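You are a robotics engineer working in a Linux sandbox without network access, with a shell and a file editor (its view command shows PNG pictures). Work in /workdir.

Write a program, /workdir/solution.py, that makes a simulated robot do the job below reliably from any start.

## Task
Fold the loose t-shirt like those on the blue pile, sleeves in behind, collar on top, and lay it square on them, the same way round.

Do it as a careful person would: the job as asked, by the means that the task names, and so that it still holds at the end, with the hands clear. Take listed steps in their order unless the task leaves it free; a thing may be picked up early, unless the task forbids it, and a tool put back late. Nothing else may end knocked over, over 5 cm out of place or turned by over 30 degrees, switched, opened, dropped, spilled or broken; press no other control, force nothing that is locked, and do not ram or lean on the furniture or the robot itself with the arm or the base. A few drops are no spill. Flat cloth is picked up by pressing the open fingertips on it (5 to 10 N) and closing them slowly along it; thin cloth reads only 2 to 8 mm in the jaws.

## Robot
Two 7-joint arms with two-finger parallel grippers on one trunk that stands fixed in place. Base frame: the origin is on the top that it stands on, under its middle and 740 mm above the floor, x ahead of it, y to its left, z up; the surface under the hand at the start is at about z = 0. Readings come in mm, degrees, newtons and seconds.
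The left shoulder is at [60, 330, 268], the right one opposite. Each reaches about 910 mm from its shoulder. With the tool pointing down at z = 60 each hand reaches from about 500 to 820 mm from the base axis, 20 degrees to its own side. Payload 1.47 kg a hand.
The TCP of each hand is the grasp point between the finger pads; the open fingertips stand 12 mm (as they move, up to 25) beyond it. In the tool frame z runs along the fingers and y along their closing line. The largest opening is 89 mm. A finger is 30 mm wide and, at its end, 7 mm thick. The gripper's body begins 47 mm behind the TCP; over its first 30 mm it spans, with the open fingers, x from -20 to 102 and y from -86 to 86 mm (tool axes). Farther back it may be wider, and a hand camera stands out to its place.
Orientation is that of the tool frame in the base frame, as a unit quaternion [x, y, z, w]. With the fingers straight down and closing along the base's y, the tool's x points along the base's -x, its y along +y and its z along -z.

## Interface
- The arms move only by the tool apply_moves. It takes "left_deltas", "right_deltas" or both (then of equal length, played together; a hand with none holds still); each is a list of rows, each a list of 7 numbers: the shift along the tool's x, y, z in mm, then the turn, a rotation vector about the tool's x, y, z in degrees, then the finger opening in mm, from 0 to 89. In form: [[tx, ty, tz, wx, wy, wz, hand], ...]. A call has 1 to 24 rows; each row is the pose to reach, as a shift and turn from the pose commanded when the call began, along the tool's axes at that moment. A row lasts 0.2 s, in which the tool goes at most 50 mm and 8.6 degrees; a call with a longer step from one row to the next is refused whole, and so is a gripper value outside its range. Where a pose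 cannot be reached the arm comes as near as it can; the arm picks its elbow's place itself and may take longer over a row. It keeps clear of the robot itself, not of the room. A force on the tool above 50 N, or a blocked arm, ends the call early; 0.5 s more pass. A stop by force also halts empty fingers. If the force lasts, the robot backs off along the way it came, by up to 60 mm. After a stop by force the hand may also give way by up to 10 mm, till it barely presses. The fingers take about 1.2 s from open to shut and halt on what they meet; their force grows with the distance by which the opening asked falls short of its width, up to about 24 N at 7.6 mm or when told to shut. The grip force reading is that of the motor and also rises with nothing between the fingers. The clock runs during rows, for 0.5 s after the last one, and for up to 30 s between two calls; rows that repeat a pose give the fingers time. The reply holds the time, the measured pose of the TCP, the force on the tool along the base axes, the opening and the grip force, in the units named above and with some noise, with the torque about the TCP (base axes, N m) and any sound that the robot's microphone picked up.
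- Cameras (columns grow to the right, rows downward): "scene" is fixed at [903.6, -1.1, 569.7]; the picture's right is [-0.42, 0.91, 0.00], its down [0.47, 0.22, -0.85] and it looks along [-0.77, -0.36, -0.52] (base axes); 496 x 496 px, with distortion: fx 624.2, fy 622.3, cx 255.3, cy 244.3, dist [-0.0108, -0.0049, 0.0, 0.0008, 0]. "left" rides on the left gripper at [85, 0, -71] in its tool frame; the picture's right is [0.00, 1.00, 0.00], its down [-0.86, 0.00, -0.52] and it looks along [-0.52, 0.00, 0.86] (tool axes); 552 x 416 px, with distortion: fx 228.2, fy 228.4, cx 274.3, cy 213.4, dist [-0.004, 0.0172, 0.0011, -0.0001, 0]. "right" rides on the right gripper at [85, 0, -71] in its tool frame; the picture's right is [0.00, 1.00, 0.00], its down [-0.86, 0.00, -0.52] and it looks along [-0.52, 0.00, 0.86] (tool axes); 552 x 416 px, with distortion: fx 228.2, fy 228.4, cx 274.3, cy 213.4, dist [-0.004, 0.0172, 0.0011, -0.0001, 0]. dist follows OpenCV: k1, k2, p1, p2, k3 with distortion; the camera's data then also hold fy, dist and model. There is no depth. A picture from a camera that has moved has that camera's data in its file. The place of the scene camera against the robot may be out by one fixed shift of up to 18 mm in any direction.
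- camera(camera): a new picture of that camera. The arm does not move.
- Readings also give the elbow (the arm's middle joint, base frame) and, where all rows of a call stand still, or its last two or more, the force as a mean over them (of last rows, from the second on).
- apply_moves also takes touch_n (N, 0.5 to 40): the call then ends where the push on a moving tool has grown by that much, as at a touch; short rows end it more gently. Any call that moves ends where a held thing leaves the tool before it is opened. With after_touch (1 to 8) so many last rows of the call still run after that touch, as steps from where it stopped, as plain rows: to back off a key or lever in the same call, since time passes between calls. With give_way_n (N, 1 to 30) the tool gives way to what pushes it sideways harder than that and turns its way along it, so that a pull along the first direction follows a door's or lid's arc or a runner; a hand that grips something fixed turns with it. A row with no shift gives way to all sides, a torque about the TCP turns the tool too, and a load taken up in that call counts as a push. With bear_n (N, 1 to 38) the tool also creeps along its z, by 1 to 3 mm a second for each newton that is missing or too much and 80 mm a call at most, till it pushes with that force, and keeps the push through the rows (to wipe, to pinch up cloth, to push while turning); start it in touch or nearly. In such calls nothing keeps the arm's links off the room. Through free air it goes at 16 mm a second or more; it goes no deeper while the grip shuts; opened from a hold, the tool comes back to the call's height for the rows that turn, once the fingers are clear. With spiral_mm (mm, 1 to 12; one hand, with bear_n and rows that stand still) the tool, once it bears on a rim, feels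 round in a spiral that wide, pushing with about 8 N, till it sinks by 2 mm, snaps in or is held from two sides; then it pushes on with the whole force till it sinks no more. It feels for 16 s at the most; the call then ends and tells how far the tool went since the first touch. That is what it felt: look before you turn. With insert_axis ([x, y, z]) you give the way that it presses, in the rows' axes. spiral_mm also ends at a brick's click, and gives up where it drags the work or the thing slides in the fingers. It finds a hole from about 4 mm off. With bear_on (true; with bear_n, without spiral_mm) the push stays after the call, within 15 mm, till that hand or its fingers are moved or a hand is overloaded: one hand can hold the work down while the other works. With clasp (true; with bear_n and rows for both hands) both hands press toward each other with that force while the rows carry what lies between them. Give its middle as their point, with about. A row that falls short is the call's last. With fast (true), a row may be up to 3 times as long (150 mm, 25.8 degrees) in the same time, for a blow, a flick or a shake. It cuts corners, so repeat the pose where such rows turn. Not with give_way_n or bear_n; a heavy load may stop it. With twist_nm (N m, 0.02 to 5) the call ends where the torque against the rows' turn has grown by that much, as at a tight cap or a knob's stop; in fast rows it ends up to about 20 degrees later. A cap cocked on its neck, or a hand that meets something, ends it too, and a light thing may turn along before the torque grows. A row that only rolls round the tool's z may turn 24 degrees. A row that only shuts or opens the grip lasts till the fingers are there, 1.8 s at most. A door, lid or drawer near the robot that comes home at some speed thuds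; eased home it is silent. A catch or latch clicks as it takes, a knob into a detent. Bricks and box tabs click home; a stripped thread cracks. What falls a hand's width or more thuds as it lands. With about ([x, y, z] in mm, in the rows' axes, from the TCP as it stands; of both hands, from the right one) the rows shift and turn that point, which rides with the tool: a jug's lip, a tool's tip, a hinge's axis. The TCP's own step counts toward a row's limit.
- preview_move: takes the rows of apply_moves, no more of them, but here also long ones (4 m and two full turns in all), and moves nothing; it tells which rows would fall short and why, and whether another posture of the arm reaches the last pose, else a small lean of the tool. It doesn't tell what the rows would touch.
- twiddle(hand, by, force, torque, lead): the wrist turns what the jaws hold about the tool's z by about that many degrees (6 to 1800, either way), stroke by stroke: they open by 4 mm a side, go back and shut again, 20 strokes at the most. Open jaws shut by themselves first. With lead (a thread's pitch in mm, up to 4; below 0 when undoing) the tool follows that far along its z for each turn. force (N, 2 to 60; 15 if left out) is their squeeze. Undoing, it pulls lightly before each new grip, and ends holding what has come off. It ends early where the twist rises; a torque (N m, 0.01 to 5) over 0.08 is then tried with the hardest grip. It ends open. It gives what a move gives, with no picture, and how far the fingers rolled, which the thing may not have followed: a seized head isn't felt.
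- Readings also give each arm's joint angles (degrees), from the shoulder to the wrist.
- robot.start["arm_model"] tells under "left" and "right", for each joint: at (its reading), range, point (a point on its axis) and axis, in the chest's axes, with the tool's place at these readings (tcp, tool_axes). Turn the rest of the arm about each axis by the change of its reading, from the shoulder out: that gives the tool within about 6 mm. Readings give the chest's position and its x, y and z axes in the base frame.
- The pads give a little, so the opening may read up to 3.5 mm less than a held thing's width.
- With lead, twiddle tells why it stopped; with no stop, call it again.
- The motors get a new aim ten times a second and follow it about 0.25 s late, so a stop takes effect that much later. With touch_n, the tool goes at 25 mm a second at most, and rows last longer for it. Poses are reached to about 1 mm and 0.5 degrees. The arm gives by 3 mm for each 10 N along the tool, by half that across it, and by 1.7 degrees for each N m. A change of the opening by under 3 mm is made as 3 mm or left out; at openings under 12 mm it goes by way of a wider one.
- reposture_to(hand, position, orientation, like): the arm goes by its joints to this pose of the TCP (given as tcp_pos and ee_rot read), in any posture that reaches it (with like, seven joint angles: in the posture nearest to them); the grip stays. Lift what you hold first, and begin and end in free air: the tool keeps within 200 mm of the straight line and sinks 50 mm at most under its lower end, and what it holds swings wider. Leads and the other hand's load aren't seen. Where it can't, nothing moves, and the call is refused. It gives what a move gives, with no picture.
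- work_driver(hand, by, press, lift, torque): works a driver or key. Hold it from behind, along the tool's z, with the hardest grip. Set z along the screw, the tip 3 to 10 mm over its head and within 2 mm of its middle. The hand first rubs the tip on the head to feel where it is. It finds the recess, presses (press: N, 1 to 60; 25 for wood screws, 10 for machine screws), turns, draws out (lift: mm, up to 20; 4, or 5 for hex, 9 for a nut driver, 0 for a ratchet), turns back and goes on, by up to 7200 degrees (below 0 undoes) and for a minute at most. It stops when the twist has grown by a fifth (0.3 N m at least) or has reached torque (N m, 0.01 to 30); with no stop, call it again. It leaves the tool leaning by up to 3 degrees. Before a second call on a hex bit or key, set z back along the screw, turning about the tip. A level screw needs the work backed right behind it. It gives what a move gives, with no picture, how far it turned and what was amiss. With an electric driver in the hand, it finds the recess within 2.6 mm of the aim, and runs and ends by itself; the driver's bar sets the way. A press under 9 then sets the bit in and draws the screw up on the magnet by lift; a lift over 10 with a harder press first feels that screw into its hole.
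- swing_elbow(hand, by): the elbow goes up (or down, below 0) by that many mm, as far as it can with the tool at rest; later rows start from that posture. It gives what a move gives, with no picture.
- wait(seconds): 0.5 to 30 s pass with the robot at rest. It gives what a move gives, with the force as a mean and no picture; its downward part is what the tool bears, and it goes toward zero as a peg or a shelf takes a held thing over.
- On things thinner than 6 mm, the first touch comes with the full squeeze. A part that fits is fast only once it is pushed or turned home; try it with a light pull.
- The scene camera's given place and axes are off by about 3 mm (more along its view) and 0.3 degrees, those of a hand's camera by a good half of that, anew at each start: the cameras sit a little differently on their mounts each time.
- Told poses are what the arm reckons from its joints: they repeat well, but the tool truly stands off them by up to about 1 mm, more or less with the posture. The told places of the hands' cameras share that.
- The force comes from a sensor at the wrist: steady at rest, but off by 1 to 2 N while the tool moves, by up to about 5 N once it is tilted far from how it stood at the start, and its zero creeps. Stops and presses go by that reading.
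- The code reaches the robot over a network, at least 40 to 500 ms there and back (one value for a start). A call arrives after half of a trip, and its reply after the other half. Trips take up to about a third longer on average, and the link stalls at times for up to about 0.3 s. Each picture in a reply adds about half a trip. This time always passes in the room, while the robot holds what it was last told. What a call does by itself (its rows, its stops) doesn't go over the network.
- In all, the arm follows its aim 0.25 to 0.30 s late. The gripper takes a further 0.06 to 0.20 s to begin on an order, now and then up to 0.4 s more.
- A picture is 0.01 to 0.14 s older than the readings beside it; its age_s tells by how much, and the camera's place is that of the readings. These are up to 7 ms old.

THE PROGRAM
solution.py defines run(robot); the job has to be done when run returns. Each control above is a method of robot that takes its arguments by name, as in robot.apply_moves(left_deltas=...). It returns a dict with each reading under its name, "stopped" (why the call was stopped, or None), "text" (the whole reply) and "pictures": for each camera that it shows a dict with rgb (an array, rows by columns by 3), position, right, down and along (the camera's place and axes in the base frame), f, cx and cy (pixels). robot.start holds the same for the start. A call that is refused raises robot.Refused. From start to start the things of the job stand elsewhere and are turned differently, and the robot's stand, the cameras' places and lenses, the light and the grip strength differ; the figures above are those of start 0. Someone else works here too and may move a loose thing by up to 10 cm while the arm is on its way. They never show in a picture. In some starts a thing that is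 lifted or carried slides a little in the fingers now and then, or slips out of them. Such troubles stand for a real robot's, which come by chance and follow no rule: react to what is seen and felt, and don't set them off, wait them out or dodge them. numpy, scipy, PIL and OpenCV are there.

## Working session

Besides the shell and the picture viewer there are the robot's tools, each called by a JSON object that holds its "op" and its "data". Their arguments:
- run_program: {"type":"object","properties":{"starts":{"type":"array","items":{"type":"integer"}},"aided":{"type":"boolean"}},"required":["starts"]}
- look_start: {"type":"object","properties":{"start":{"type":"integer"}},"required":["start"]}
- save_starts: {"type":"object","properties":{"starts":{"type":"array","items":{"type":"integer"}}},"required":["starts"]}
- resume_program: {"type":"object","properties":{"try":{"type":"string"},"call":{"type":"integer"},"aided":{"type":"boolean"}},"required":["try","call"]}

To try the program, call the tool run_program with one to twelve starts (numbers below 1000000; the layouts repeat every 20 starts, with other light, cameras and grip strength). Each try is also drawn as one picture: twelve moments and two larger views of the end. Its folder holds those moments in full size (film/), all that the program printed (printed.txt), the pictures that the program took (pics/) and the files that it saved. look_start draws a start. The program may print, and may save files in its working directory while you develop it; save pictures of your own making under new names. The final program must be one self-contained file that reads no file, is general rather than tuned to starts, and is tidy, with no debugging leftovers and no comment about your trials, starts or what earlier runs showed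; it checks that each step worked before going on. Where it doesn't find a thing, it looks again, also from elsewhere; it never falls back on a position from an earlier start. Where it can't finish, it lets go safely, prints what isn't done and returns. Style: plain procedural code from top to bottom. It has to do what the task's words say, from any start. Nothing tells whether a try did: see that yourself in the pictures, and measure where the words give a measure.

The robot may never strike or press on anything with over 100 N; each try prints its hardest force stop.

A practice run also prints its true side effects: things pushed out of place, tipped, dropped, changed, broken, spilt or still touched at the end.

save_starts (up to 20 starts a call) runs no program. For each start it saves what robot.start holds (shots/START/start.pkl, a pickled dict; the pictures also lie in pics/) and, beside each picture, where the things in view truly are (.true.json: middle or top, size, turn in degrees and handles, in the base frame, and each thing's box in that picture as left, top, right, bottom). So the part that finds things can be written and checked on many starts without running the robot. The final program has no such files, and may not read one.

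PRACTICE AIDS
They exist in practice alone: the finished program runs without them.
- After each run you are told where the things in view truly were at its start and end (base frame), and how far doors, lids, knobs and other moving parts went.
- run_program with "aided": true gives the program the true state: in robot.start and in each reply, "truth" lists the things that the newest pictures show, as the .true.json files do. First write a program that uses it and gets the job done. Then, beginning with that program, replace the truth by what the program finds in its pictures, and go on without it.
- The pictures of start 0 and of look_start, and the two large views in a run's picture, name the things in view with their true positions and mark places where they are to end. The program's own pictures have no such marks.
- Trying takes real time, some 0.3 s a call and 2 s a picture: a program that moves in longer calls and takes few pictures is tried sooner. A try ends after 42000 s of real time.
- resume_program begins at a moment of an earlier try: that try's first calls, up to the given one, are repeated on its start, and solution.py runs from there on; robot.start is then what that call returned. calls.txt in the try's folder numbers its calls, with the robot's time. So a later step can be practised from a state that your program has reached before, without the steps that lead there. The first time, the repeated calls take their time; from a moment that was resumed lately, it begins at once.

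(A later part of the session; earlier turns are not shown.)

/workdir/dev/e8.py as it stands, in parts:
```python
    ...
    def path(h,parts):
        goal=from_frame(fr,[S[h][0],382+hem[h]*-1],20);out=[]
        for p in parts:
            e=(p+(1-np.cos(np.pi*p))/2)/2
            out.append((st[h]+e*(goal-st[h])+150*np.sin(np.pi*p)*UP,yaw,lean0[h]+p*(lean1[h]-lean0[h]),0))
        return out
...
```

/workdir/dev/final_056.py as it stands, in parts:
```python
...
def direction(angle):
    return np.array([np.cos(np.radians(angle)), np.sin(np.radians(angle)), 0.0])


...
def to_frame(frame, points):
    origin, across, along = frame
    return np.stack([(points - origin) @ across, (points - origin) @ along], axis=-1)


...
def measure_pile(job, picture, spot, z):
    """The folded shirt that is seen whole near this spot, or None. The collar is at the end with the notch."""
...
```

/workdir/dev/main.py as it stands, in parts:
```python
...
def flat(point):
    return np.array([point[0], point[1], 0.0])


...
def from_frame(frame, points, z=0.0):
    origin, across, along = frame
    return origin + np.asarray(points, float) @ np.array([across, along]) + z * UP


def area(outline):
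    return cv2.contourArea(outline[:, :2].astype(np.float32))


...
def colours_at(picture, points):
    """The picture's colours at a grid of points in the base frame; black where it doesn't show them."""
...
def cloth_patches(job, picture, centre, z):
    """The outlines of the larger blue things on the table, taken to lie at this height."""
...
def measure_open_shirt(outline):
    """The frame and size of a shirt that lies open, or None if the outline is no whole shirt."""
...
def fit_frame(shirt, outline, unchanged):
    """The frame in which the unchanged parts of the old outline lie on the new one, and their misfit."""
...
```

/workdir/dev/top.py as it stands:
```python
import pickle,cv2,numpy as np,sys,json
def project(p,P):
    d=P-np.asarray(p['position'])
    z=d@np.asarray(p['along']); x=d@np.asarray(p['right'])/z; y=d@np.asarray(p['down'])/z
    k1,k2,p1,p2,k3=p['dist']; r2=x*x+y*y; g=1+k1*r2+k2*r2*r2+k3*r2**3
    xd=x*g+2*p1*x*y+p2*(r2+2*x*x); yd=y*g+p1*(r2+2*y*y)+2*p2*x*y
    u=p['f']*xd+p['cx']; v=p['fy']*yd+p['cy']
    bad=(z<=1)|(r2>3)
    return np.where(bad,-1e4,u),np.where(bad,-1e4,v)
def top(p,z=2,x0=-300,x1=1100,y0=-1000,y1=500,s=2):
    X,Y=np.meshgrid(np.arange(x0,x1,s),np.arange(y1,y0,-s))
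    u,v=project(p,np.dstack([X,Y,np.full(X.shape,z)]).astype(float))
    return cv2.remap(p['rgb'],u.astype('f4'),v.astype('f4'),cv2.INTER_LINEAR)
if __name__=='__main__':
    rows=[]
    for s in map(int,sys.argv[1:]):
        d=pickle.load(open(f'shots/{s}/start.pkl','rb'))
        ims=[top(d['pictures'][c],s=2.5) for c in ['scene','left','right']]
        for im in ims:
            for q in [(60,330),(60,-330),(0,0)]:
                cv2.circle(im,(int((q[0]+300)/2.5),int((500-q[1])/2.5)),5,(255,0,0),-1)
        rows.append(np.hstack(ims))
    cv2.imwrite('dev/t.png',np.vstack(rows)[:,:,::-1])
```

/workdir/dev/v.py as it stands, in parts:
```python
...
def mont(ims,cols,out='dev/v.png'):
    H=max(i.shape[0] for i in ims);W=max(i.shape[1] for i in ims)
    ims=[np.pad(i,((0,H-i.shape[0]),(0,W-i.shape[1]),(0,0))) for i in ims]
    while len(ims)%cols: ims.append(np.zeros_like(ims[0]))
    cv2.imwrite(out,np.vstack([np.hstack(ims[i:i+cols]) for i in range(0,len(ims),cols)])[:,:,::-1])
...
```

View /workdir/dev/v.png

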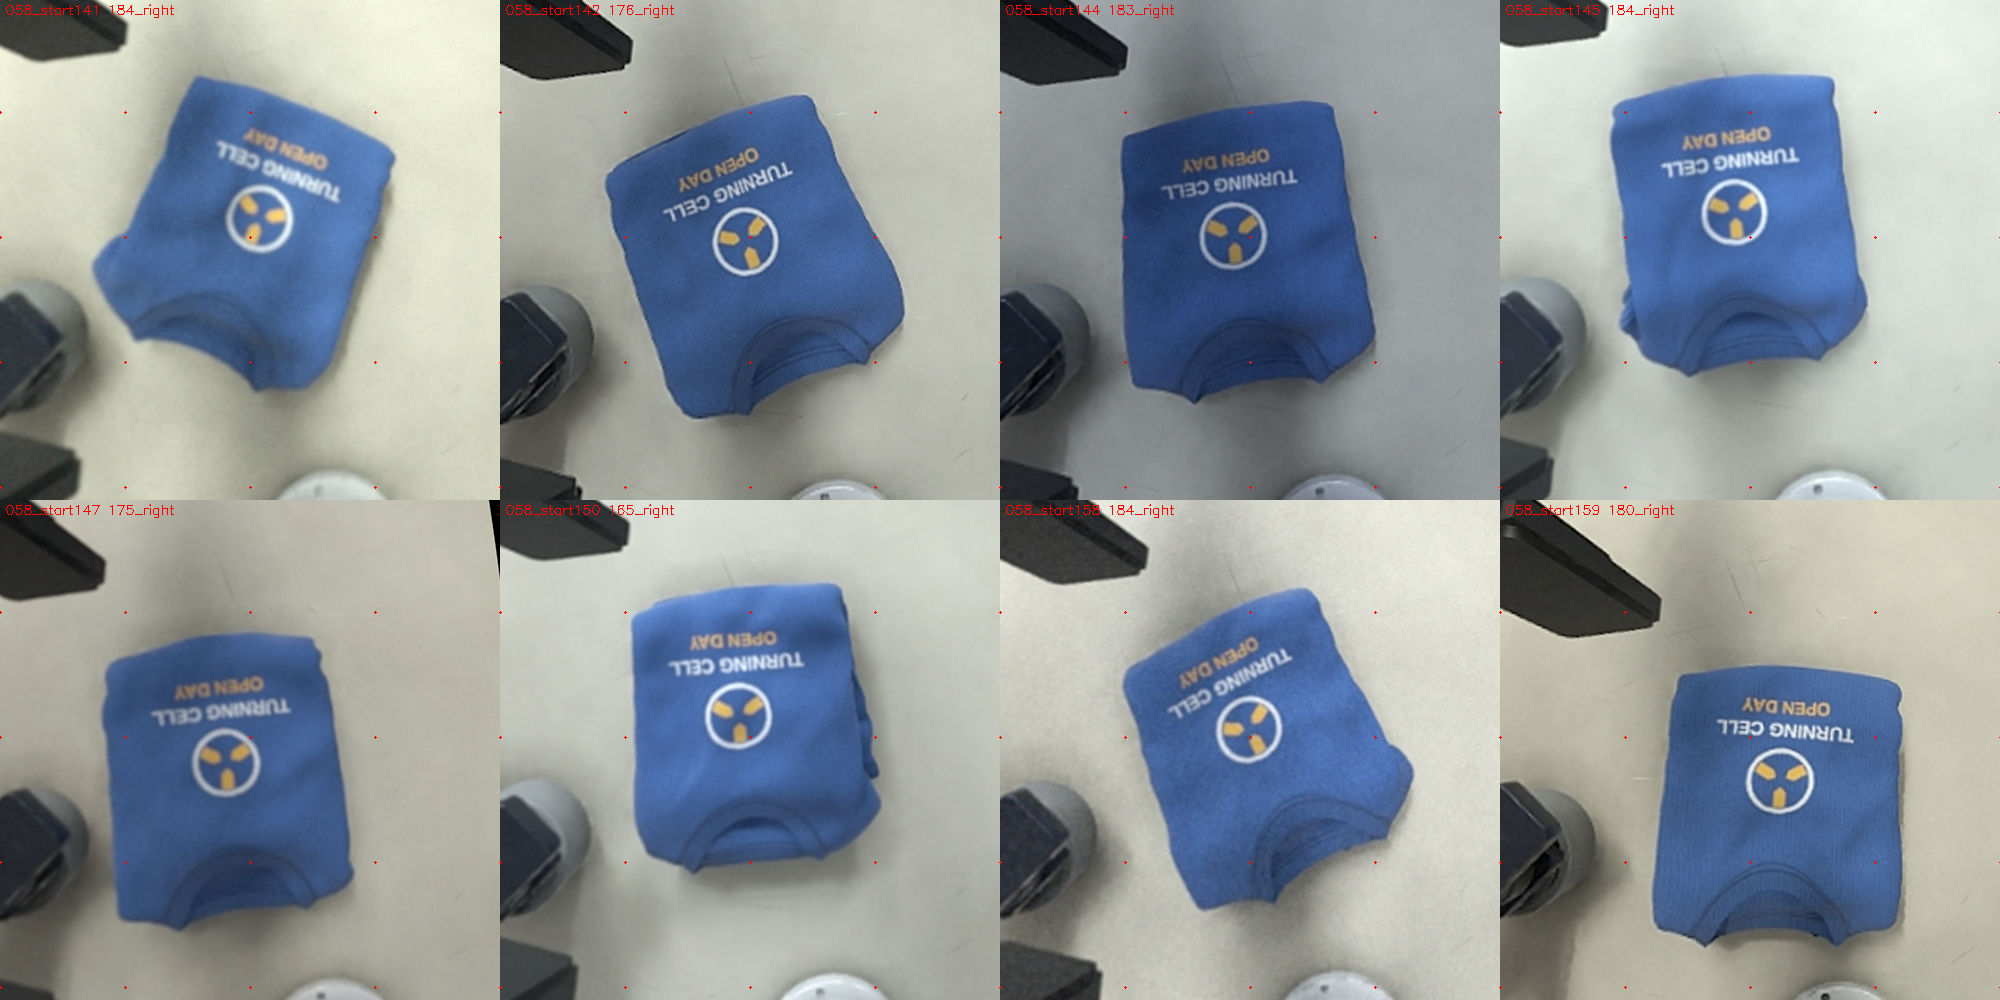

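```bash
cd /workdir && python3 dev/w.py 058_141:zR-9 zR-6 R-4 pR-1 058_158:zR-9 zR-6 R-4 pR-1 058_150:zR-9 zR-6 R-4 pR-1 cols=4 s=0.9 2>&1 | tail -3; cat dev/v.py; cat dev/stats.py; cat dev/spy.py
```

```text
"""v.py rundir [names...]  -> montage dev/v.png ; name with prefix t: gives top view in table frame"""
import sys,json,glob,os,cv2,numpy as np
sys.path.insert(0,os.path.dirname(__file__))
from top import project
def load(f):
    p=json.load(open(f[:-4]+'.json')); p['rgb']=cv2.imread(f)[:,:,::-1].copy(); return p
A=np.array([1,-1,0])/2**.5; B=np.array([1,1,0])/2**.5
def ttop(p,z=3,a0=50,a1=950,b0=-280,b1=400,s=1.25):
    a,b=np.meshgrid(np.arange(a0,a1,s),np.arange(b1,b0,-s))
    P=a[...,None]*A+b[...,None]*B+np.array([0,0,z])
    u,v=project(p,P)
    im=cv2.remap(p['rgb'],u.astype('f4'),v.astype('f4'),cv2.INTER_CUBIC)
    for x in range(-1000,1000,100):
        for y in range(-1000,1000,100):
            cv2.circle(im,(int((x-a0)/s),int((b1-y)/s)),1,(255,0,0),-1)
    return im
def mont(ims,cols,out='dev/v.png'):
    H=max(i.shape[0] for i in ims);W=max(i.shape[1] for i in ims)
    ims=[np.pad(i,((0,H-i.shape[0]),(0,W-i.shape[1]),(0,0))) for i in ims]
    while len(ims)%cols: ims.append(np.zeros_like(ims[0]))
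    cv2.imwrite(out,np.vstack([np.hstack(ims[i:i+cols]) for i in range(0,len(ims),cols)])[:,:,::-1])
if __name__=='__main__':
    d=sorted(glob.glob(f'runs/{sys.argv[1]}*'))[0]; names=sys.argv[2:]
    if not names: names=[os.path.basename(f)[:-4] for f in sorted(glob.glob(d+'/pics/*.png')) if not os.path.basename(f).startswith('000')]
    ims=[]
    for n in names:
        t=n.startswith('t'); f=sorted(glob.glob(f"{d}/pics/{n.lstrip('t')}*.png"))[0]
        p=load(f); im=ttop(p) if t else p['rgb']
        cv2.putText(im,os.path.basename(f)[:-4],(5,18),0,0.55,(255,255,0),2); ims.append(im)
    mont(ims,min(len(ims),2 if any(n.startswith('t') for n in names) else 3))
import re,sys,glob,collections
for run in sys.argv[1:]:
  for d in sorted(glob.glob(f'/workdir/runs/{run}*')):
    eb=collections.OrderedDict();j6={}
    for l in open(d+'/printed.txt'):
        m=re.match(r' *(\d+) (\S+) +t=\S+ r \((.*?)\).*q=\[(.*?)\] eb=(-?\d+)',l)
        if m and m[2]!='finale':
            q=eval(m[4]);eb[m[2]]=min(eb.get(m[2],(0,)),(int(m[5]),q[1],q[2]));j6[m[2]]=min(j6.get(m[2],999),q[5])
    print(d[-11:],'eb',{k[:9]:v for k,v in eb.items() if v[0]<-235},'j6',{k[:9]:v for k,v in j6.items() if v<22})


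import time, pickle, sys
AA=np.array([1,-1,0])/2**.5; BB=np.array([1,1,0])/2**.5
def T(a,b,z=0): return a*AA+b*BB+z*UP
np.set_printoptions(precision=1,suppress=True,linewidth=200)
class Spy:
    def __init__(s,robot,job): s.r=robot; s.job=job; job['calls']=job.get('calls',0); s.Refused=robot.Refused; s.start=robot.start
    def __getattr__(s,n):
        f=getattr(s.r,n)
        def g(**k):
            r=f(**k); s.job['calls']+=1
            if r.get('truth'): s.job['truth']={**s.job.get('truth',{}),**{(t['name'],t['centre'][2]>20 and 'folded' in t['name']):t for t in r['truth']}}
            return r
        return g
def trace(job,hands):
    r=job['reply'];f=sys._getframe(1);names=[]
    while f and f.f_code.co_name not in('run',):
        if f.f_code.co_name not in('move','move_hands','carry'): names.append(f.f_code.co_name)
        f=f.f_back
    for h in hands:
        p=pose_now(job,h)[0];e=np.array(r[h+'_elbow'])
        odd=[l for l in r['text'].split('\n') if ':' not in l[:28] and 'joints allow' not in l and l.strip()]
        print(f"{job.get('calls',0):3d} {(names or ['run'])[0][:13]:13s} t={r['t']:.1f} {h[0]} ({p@AA:.0f},{p@BB:.0f},{p[2]:.1f}) Fz={r[h+'_contact_force'][2]} w={r[h+'_gripper_width']} gf={r[h+'_grip_force']} q={[round(x) for x in r[h+'_joint angles']]} eb={e@BB:.0f} {(r['stopped'] or '')[:70]} {'' if r['stopped'] else ' | '.join(odd)[:130]}",flush=True)
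def describe(job,err):
    shirt=job['shirt'];o,u,v=shirt['frame'];L=to_frame(shirt['frame'],shirt['outline'])
    prof=[]
    for y in range(15,440,50):
        s=L[np.abs(L[:,1]-y)<1.5,0]
        if len(s): prof.append(f"{y}:{s.min():.0f}/{s.max():.0f}")
    t=job.get('truth',{}).get(('blue t-shirt',False))
    print(f"## o=({o@AA:.0f},{o@BB:.0f}) hd={heading(v):.1f} fit={err:.1f} v={L[:,1].min():.0f}..{L[:,1].max():.0f} top={t and t['top_z']}",' '.join(prof),flush=True)
def describe_pile(job,p):
    if not p: print('## packet None'); return
    o,u,v=p['frame'];s=f"## packet ({o@AA:.1f},{o@BB:.1f}) hd={heading(v):.1f} {p['width']:.0f}x{p['length']:.0f} fill={p['fill']:.2f} top={p.get('top')} edge={heading(job['table_edge'][0]):.1f},{job['table_edge'][1]:.1f}"
    t=job.get('truth',{}).get(('folded blue t-shirt',True))
    if t: s+=f" true pile ({np.array(t['centre'])@AA:.1f},{np.array(t['centre'])@BB:.1f}) hd={t['yaw']-90}"
    print(s,flush=True)
def save(job,name):
    pickle.dump({k:v for k,v in job.items() if k!='reply'},open(f'state_{name}.pkl','wb')); print('SAVED',name,'call',job['calls'],'t',job['reply']['t'])
def tell(job,tag=''):
    t=job.get('truth',{}).get(('blue t-shirt',False));p=job.get('truth',{}).get(('folded blue t-shirt',True))
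    if t and p:
        pile=make_frame(np.array(p['centre']),p['yaw']-90)
        f=lambda P:[tuple(int(round(x)) for x in (*to_frame(pile,np.array(p)),p[2])) for p in P]
        print('## TRUE',tag,'top',t['top_z'],'c',f([t['centre']]),'corners',f(t['corners']),'own',f(t['own_corners']),'neck',f([t['neck']]),flush=True)
def finale(robot,job):
    pile=job['pile']['frame'];o,u,v=pile;yaw=heading(v)+90
    move(robot,job,'right',[(from_frame(pile,[200,90],180),yaw,-20*u,89),(from_frame(pile,[175,10],72),yaw,-42*u,89)])
    take_picture(robot,'right');tell(job)
    move(robot,job,'right',[(from_frame(pile,[200,90],180),yaw,-20*u,89),(T(600,100,300),yaw,UPRIGHT,89)])
    take_picture(robot,'scene')
def restore(robot,states):
    import base64,zlib
    t=robot.start['t']
    job=pickle.loads(zlib.decompress(base64.b64decode(min(states,key=lambda s:abs(s[0]-t))[1]))); job['reply']=robot.start
    return job
```

View /workdir/dev/v.png

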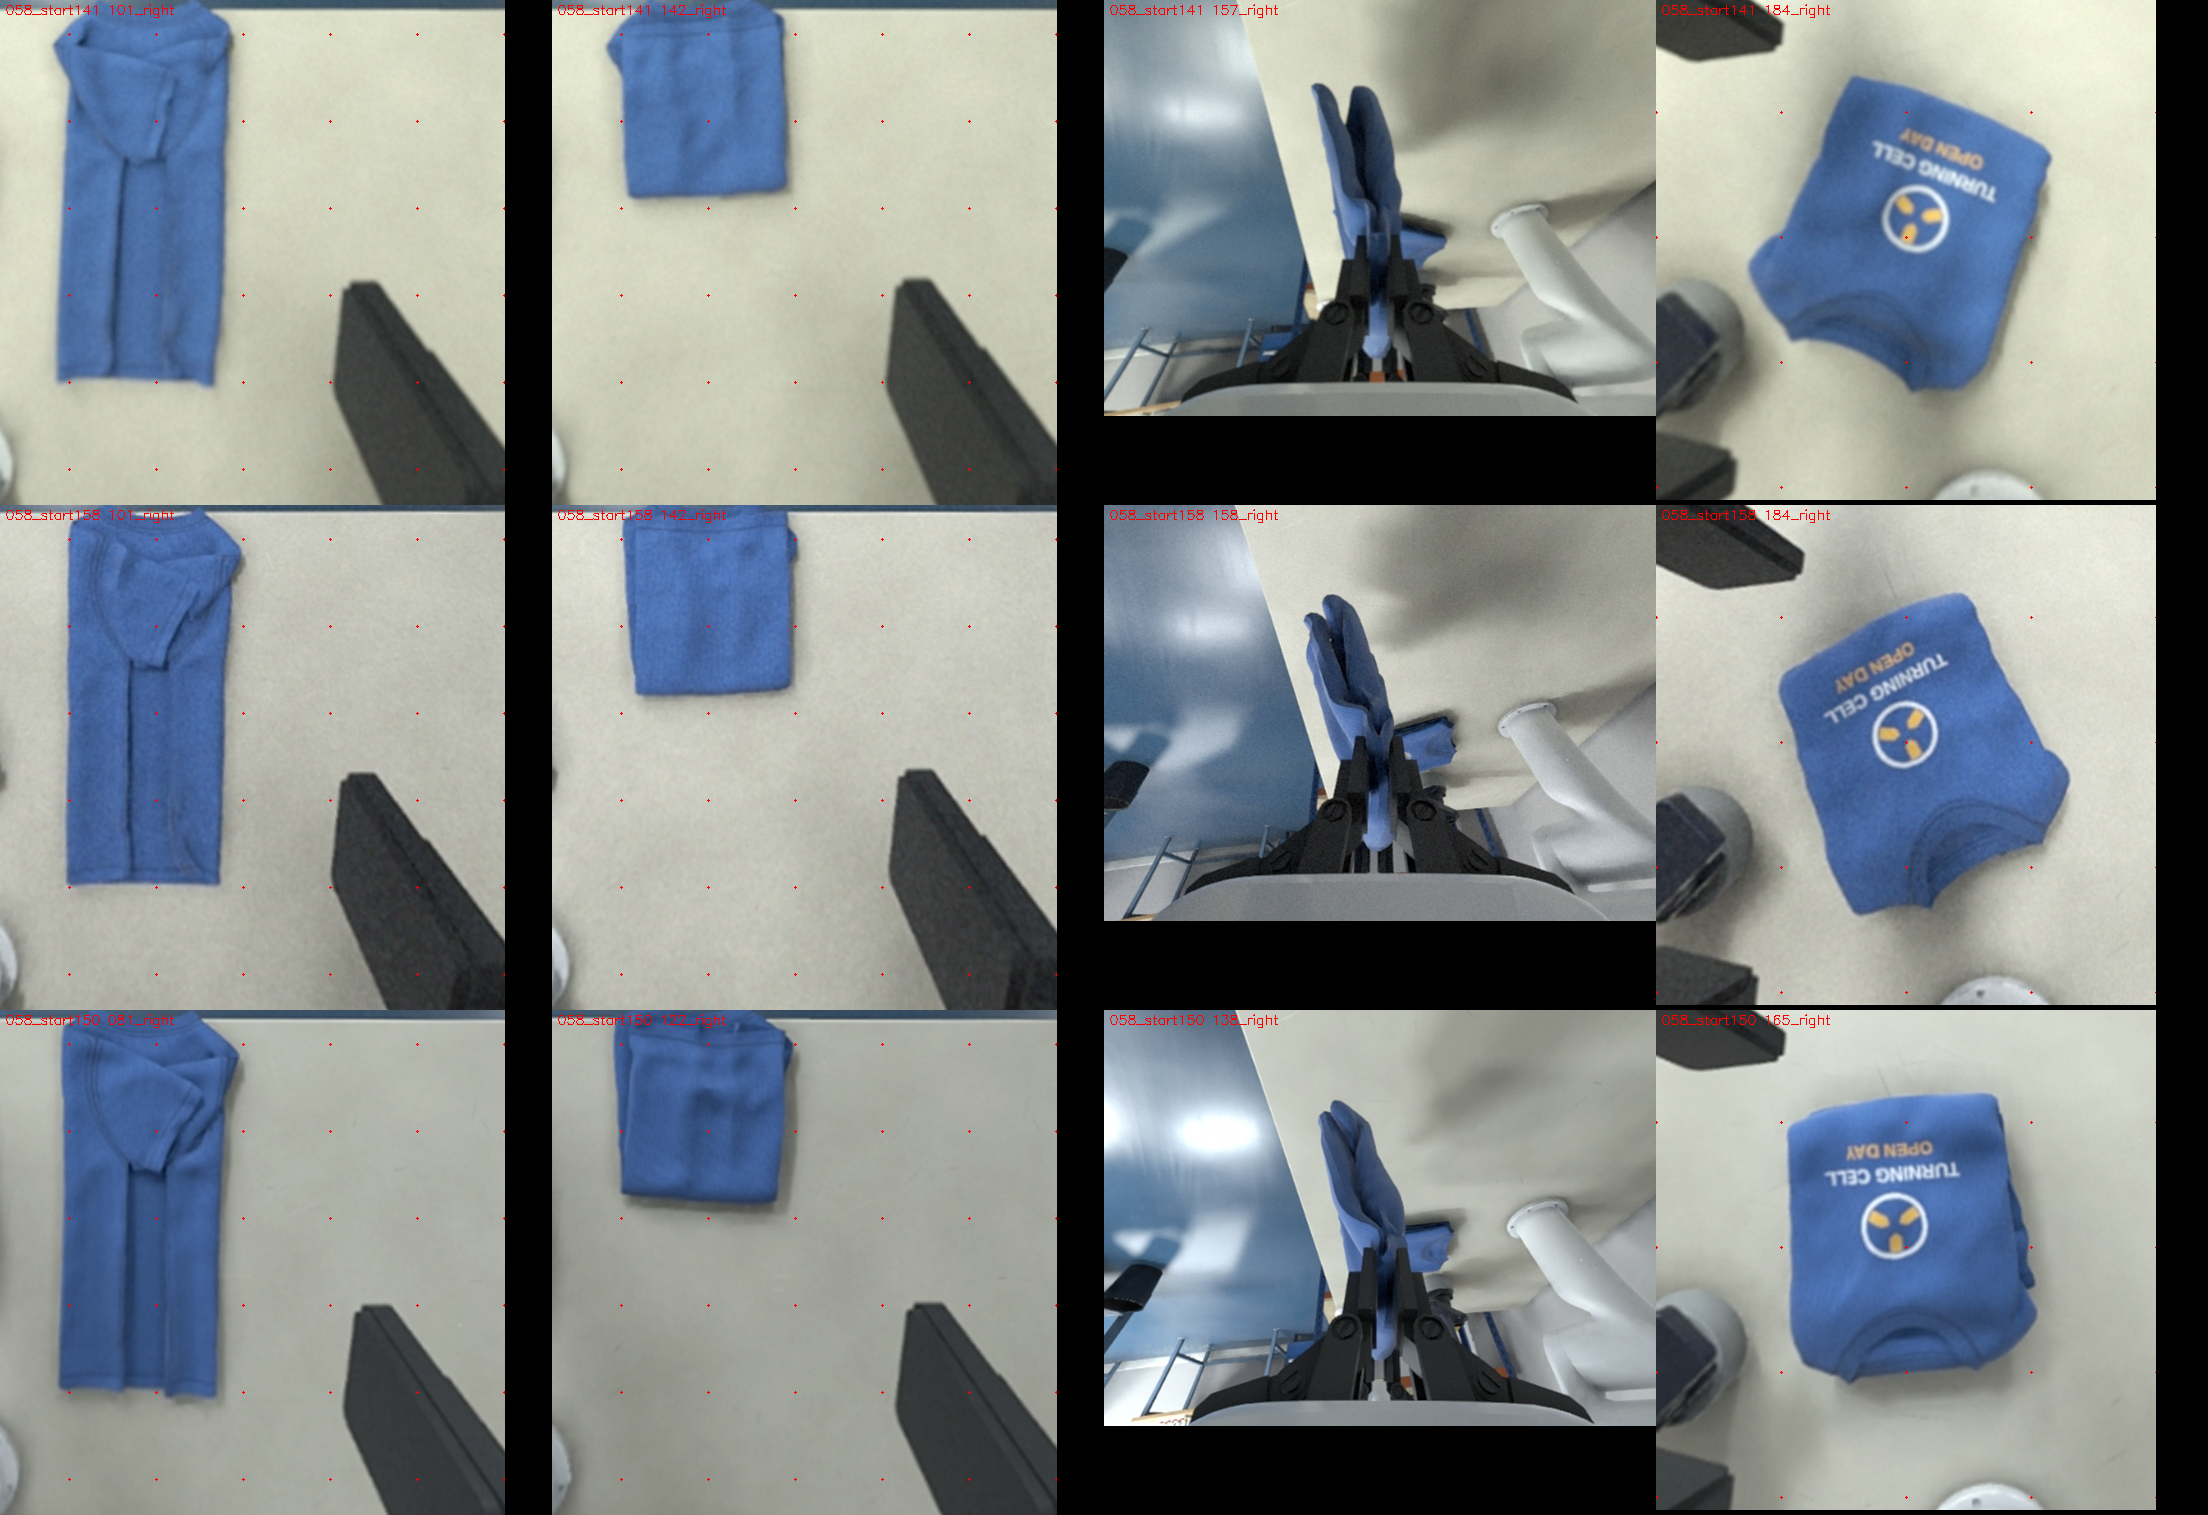

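```bash
cd /workdir && cat > dev/bulge.py <<'E'
"""bulge.py RUN... : protrusion of the final pile's sides beyond their straight line, and the strip's width profile"""
import sys,glob,json,cv2,numpy as np,importlib.util
spec=importlib.util.spec_from_file_location('s','/workdir/dev/final_056.py');S=importlib.util.module_from_spec(spec);spec.loader.exec_module(S)
def load(f):
    p=json.load(open(f[:-4]+'.json'));p={k:(np.array(v) if isinstance(v,list) else v) for k,v in p.items()};p['rgb']=cv2.imread(f)[:,:,::-1].copy();return p
job={'table_edge':(S.direction(45),335)}
def pics(d): return sorted(glob.glob(d+'/pics/*_right.png'))
def final(d,k=-1):
    p=load(pics(d)[k]);return S.measure_pile(job,p,np.array([200.,-70,0]),58)
def first(d):
    fs=pics(d)
    for i in range(2,8):
        r=S.measure_pile(job,load(fs[i]),np.array([200.,-70,0]),40)
        if r is not None and load(fs[i])['position'][2]<450: last=r
    return last
if __name__=='__main__':
  for run in sys.argv[1:]:
    for d in sorted(glob.glob(f'/workdir/runs/{run}*')):
        a=final(d);b=first(d);L=S.to_frame(b['frame'],a['outline'])
        ys=np.arange(-100,101,5.);sp=[]
        for y in ys:
            c=L[np.abs(L[:,1]-y)<2,0];sp.append((c.min(),c.max()) if len(c)>1 else (np.nan,np.nan))
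        sp=np.array(sp);out=[]
        for k,sg in((0,-1),(1,1)):
            m=(ys>-35)&(ys<85);c=np.polyfit(ys[m],sp[m,k],1);r=sg*(sp[:,k]-np.polyval(c,ys));med=sg*(sp[:,k]-np.nanmedian(sp[:,k]))
            out.append(f"{'LR'[k]}: line {np.nanmax(r):4.0f}@{ys[np.nanargmax(r)]:4.0f} med {np.nanmax(med):3.0f} ext {np.nanmax(sg*sp[:,k]):4.0f}")
        print(d[-12:],f"pile {b['width']:.0f}x{b['length']:.0f} now {a['width']:.0f}x{a['length']:.0f} box {np.ptp(L[:,0]):.0f} v {L[:,1].min():.0f}..{L[:,1].max():.0f}",' | '.join(out))
E
python3 dev/bulge.py 056 057 058 043 044
```

```text
056_start140 pile 174x216 now 184x232 box 191 v -123..111 L: line    1@  60 med   5 ext   95 | R: line    2@ -50 med   2 ext   95
056_start146 pile 172x214 now 181x220 box 191 v -113..106 L: line    1@  60 med   8 ext  103 | R: line    1@  70 med   2 ext   89
056_start149 pile 176x215 now 188x229 box 198 v -121..109 L: line    2@  85 med   4 ext   97 | R: line    4@ -80 med   8 ext  101
056_start151 pile 174x217 now 187x227 box 201 v -118..108 L: line    1@  80 med   6 ext  102 | R: line    4@ -65 med   9 ext   99
056_start152 pile 172x214 now 184x226 box 192 v -110..116 L: line    1@ -55 med   6 ext   90 | R: line    2@  90 med   6 ext  102
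056_start153 pile 173x215 now 183x232 box 198 v -122..113 L: line    4@ -55 med  12 ext  105 | R: line    4@ -70 med   3 ext   93
057_start143 pile 174x213 now 184x223 box 195 v -107..114 L: line    3@ -60 med  10 ext   97 | R: line    3@  90 med   4 ext   97
057_start148 pile 174x216 now 181x230 box 189 v -115..113 L: line    1@ -35 med   6 ext   96 | R: line    3@ -70 med   4 ext   93
057_start154 pile 174x214 now 184x227 box 197 v -113..114 L: line    1@  40 med   7 ext  102 | R: line    2@  95 med   8 ext   95
057_start155 pile 171x212 now 180x221 box 192 v -113..107 L: line    4@ -55 med   7 ext   98 | R: line    4@ -65 med   5 ext   94
057_start156 pile 172x214 now 178x226 box 189 v -115..109 L: line    1@ -75 med   5 ext   90 | R: line    4@ -70 med   7 ext   99
057_start157 pile 172x212 now 180x223 box 187 v -107..115 L: line    2@ -55 med   5 ext   89 | R: line    1@  85 med   3 ext   97
058_start141 pile 174x211 now 181x220 box 201 v -113..108 L: line   15@ -70 med  15 ext  101 | R: line    1@  50 med   7 ext  100
058_start142 pile 174x216 now 191x226 box 201 v -118..108 L: line    2@  60 med   6 ext   97 | R: line    4@ -50 med   7 ext  104
058_start144 pile 174x216 now 186x229 box 199 v -115..113 L: line    1@  90 med  11 ext  111 | R: line    2@ -65 med   3 ext   88
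058_start145 pile 175x216 now 180x232 box 195 v -116..115 L: line   11@ -70 med  10 ext   96 | R: line    3@ -70 med   6 ext   99
058_start147 pile 172x214 now 182x228 box 190 v -114..111 L: line    2@  60 med   7 ext   94 | R: line    1@  40 med   1 ext   96
058_start150 pile 173x215 now 185x220 box 195 v -114..107 L: line    2@ -60 med   8 ext  103 | R: line    2@ -10 med   6 ext   91
058_start158 pile 171x213 now 183x226 box 201 v -116..112 L: line    2@ -50 med   6 ext   92 | R: line    8@ -55 med  16 ext  110
058_start159 pile 173x214 now 186x222 box 195 v -107..116 L: line    1@  80 med   3 ext   93 | R: line    2@  75 med   7 ext  102
043_start121 pile 175x213 now 187x229 box 198 v -117..112 L: line    3@ -65 med   7 ext   95 | R: line    2@ -45 med   6 ext  103
043_start122 pile 173x216 now 186x230 box 194 v -116..111 L: line    1@  55 med   5 ext  101 | R: line    5@  90 med   4 ext   93
043_start123 pile 174x211 now 183x224 box 198 v -114..107 L: line    4@ -75 med  11 ext  105 | R: line    2@ -50 med   4 ext   93
043_start127 pile 172x214 now 178x231 box 190 v -113..114 L: line    4@ -70 med   9 ext   97 | R: line    1@ -40 med   4 ext   94
043_start130 pile 174x216 now 185x232 box 191 v -117..117 L: line    1@ -80 med   3 ext   91 | R: line    1@  65 med   4 ext  100
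043_start139 pile 173x214 now 180x222 box 191 v -107..114 L: line    1@  75 med   6 ext   94 | R: line    3@  95 med   6 ext   97
044_start124 pile 173x215 now 186x223 box 197 v -118..106 L: line    2@ -70 med   6 ext  100 | R: line    1@  60 med   7 ext   97
044_start125 pile 174x215 now 186x228 box 195 v -117..111 L: line    1@  55 med   5 ext   99 | R: line    5@ -65 med   4 ext   95
044_start128 pile 172x214 now 172x221 box 186 v -114..107 L: line    5@ -60 med   9 ext   98 | R: line    5@ -70 med   5 ext   88
044_start134 pile 174x213 now 185x224 box 198 v -112..110 L: line    1@  50 med  11 ext  103 | R: line    4@ -60 med   3 ext   95
044_start137 pile 175x216 now 184x227 box 191 v -114..113 L: line    1@  45 med   4 ext   88 | R: line    2@ -50 med   4 ext  103
044_start138 pile 172x214 now 187x224 box 197 v -118..107 L: line    1@  50 med   7 ext  100 | R: line    4@ -55 med   5 ext   97
```

```bash
cd /workdir && cat > dev/strip.py <<'E'
"""strip.py RUN... : replay the shirt looks offline; profile after each look until the strip is done"""
import sys,glob,cv2,numpy as np
sys.path.insert(0,'/workdir/dev')
from bulge import *
def looks(d):
    shirt=None;out=[]
    for f in pics(d)[1:]:
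        p=load(f)
        if p['position'][2]<480: continue
        spot=S.flat(p['position'])+p['along']*(-p['position'][2]/p['along'][2])*[1,1,0]
        pat=S.cloth_patches(job,p,spot,5)
        if not pat: continue
        o=max(pat,key=S.area)
        m=S.measure_open_shirt(o) if S.area(o)>150000 else None
        if m and (not out or len(out)<3) and (shirt is None or S.area(o)>0.97*S.area(shirt['outline'])): shirt=m;out=[(f,p,dict(shirt))];continue
        if shirt is None: continue
        L=S.to_frame(shirt['frame'],shirt['outline'])
        if L[:,0].max()>118: un=lambda a,b:a<60
        elif L[:,0].min()<-112: un=lambda a,b:-a<60
        else: un=lambda a,b:b>0
        fr,mis=S.fit_frame(shirt,o,un);shirt=dict(shirt,frame=fr,outline=o)
        if S.to_frame(fr,o)[:,1].min()>80: break
        out.append((f,p,dict(shirt)))
    return out
def crop(p,sh,x0=-170,x1=170,y0=200,y1=480,s=1.0):
    a,b=np.meshgrid(np.arange(x0,x1,s),np.arange(y1,y0,-s))
    im=S.colours_at(p,S.from_frame(sh['frame'],np.dstack([a,b]),6)).clip(0,255)
    im=np.ascontiguousarray((255*(im/255)**0.7).astype('u1'))
    for x in(-90,90): im[::6,int((x-x0)/s)]=(255,0,0)
    return im
def prof(sh):
    L=S.to_frame(sh['frame'],sh['outline']);r=[]
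    for y in (20,100,180,260,300,330,360,385):
        c=L[np.abs(L[:,1]-y)<2,0];r.append(f"{c.min():.0f}/{c.max():.0f}")
    up=L[L[:,1]>280]
    return ' '.join(r)+f"  max {up[:,0].min():.0f}@{up[up[:,0].argmin(),1]:.0f} {up[:,0].max():.0f}@{up[up[:,0].argmax(),1]:.0f}"
if __name__=='__main__':
    from v import mont
    ims=[]
    for run in sys.argv[1:]:
        for d in sorted(glob.glob(f'/workdir/runs/{run}*')):
            o=looks(d);f,p,sh=o[-2]
            print(d[-12:],len(o),f"L={sh['length']:.0f} h={sh['half']:.0f}",prof(sh),flush=True)
            im=crop(p,sh);cv2.putText(im,d[-3:],(5,18),0,0.6,(255,0,0),2);ims.append(im)
    mont(ims,5)
E
python3 dev/strip.py 056 057 058
```

```text
056_start140 8 L=447 h=164 -93/85 -94/89 -94/92 -93/91 -93/94 -94/95 -95/95 -93/94  max -96@401 96@396
056_start146 8 L=442 h=163 -88/92 -88/93 -91/92 -92/91 -92/93 -94/93 -96/95 -97/100  max -98@404 100@384
056_start149 9 L=448 h=165 -87/90 -85/95 -87/95 -90/94 -90/96 -92/96 -95/99 -95/102  max -97@400 103@393
056_start151 8 L=448 h=165 -85/93 -85/94 -85/93 -90/93 -92/95 -94/98 -95/100 -96/103  max -97@398 104@401Traceback (most recent call last):
  File "/workdir/dev/strip.py", line 43, in <module>
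    print(d[-12:],len(o),f"L={sh['length']:.0f} h={sh['half']:.0f}",prof(sh),flush=True)
                                                                    ~~~~^^^^
  File "/workdir/dev/strip.py", line 34, in prof
    c=L[np.abs(L[:,1]-y)<2,0];r.append(f"{c.min():.0f}/{c.max():.0f}")
                                          ~~~~~^^
    return umr_minimum(a, axis, None, out, keepdims, initial, where)
ValueError: zero-size array to reduction operation minimum which has no identity
```

View /workdir/dev/v.png

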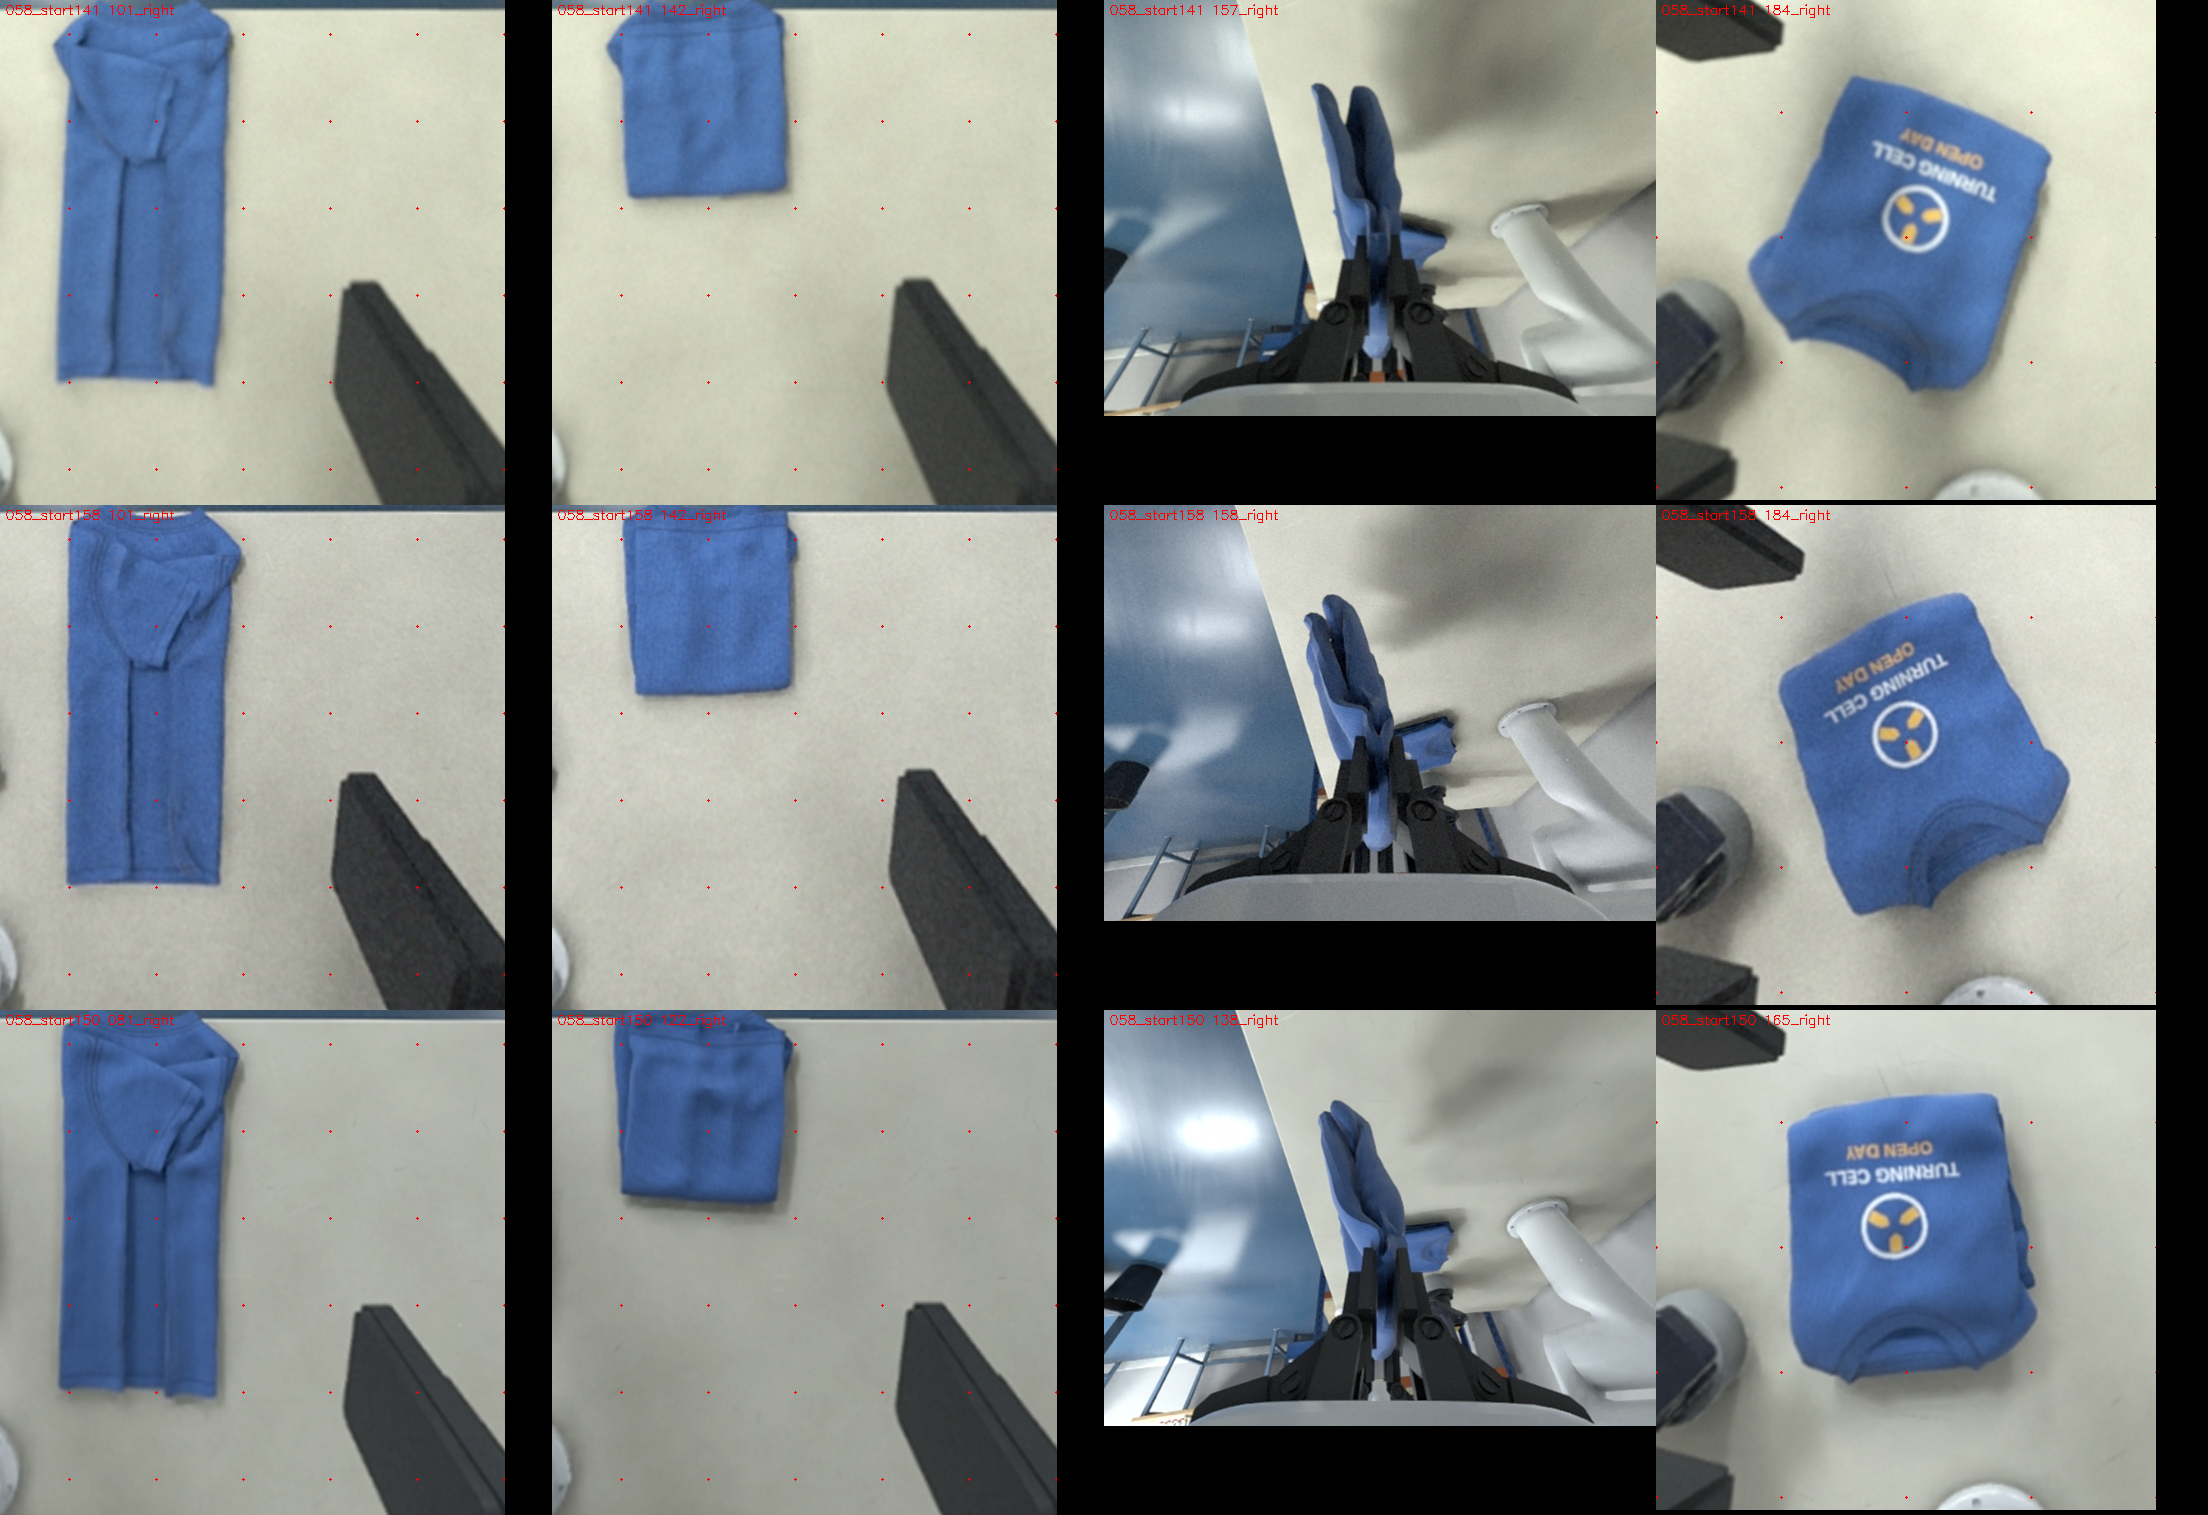

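```bash
cd /workdir && python3 - <<'E'
p='dev/strip.py';s=open(p).read()
s=s.replace("if S.to_frame(fr,o)[:,1].min()>80: break","if S.area(o)<55000: break")
s=s.replace("        fr,mis=S.fit_frame","        if S.area(o)<55000: break\n        fr,mis=S.fit_frame")
open(p,'w').write(s)
E
rm -f dev/v.png; python3 dev/strip.py 056 057 058
```

```text
056_start140 8 L=447 h=164 -93/85 -94/89 -94/92 -93/91 -93/94 -94/95 -95/95 -93/94  max -96@401 96@396
056_start146 8 L=442 h=163 -88/92 -88/93 -91/92 -92/91 -92/93 -94/93 -96/95 -97/100  max -98@404 100@384
056_start149 9 L=448 h=165 -87/90 -85/95 -87/95 -90/94 -90/96 -92/96 -95/99 -95/102  max -97@400 103@393
056_start151 8 L=448 h=165 -85/93 -85/94 -85/93 -90/93 -92/95 -94/98 -95/100 -96/103  max -97@398 104@401
056_start152 9 L=441 h=162 -88/87 -87/92 -90/91 -91/91 -91/94 -94/97 -94/97 -98/101  max -100@398 101@393
056_start153 8 L=444 h=163 -92/77 -94/82 -94/90 -95/89 -97/92 -98/96 -100/99 -100/100  max -101@402 101@394
057_start143 9 L=445 h=163 -94/99 -95/92 -95/91 -94/89 -95/91 -96/92 -97/94 -94/98  max -98@402 98@391
057_start148 8 L=448 h=164 -88/89 -88/91 -87/91 -86/91 -88/93 -89/94 -91/94 -92/93  max -92@391 94@355
057_start154 9 L=444 h=163 -86/84 -86/91 -85/92 -88/92 -91/95 -93/98 -94/101 -96/103  max -97@403 103@394
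057_start155 7 L=442 h=162 -86/87 -84/92 -84/92 -89/90 -90/93 -92/92 -93/99 -94/104  max -96@401 104@392
057_start156 7 L=444 h=163 -91/83 -93/87 -93/90 -93/88 -96/90 -97/91 -101/90 -102/95  max -102@380 96@394
057_start157 8 L=442 h=162 -89/93 -88/92 -89/92 -89/91 -90/94 -91/98 -93/97 -94/99  max -94@390 99@396
058_start141 8 L=442 h=162 -91/87 -92/91 -91/91 -90/89 -90/91 -88/92 -97/91 -106/90  max -106@382 92@397
058_start142 7 L=447 h=165 -88/89 -89/93 -93/93 -94/91 -94/95 -96/97 -97/100 -96/102  max -98@363 103@402
058_start144 8 L=446 h=164 -89/90 -87/94 -86/94 -90/94 -92/97 -94/100 -96/100 -96/102  max -98@406 102@394
058_start145 8 L=449 h=165 -94/96 -93/93 -94/92 -93/91 -91/91 -89/93 -90/93 -105/100  max -106@391 100@390
058_start147 7 L=444 h=163 -91/62 -95/73 -96/82 -94/86 -95/89 -96/92 -97/93 -94/92  max -97@358 93@401
058_start150 6 L=445 h=163 -83/96 -84/94 -85/92 -87/91 -91/92 -92/92 -95/96 -96/103  max -97@400 104@394
058_start158 8 L=442 h=162 -89/85 -87/88 -85/90 -90/89 -90/92 -91/94 -92/93 -93/102  max -93@399 103@387
058_start159 8 L=447 h=164 -88/93 -85/93 -85/93 -90/91 -91/94 -92/98 -94/98 -95/100  max -96@403 101@395
```

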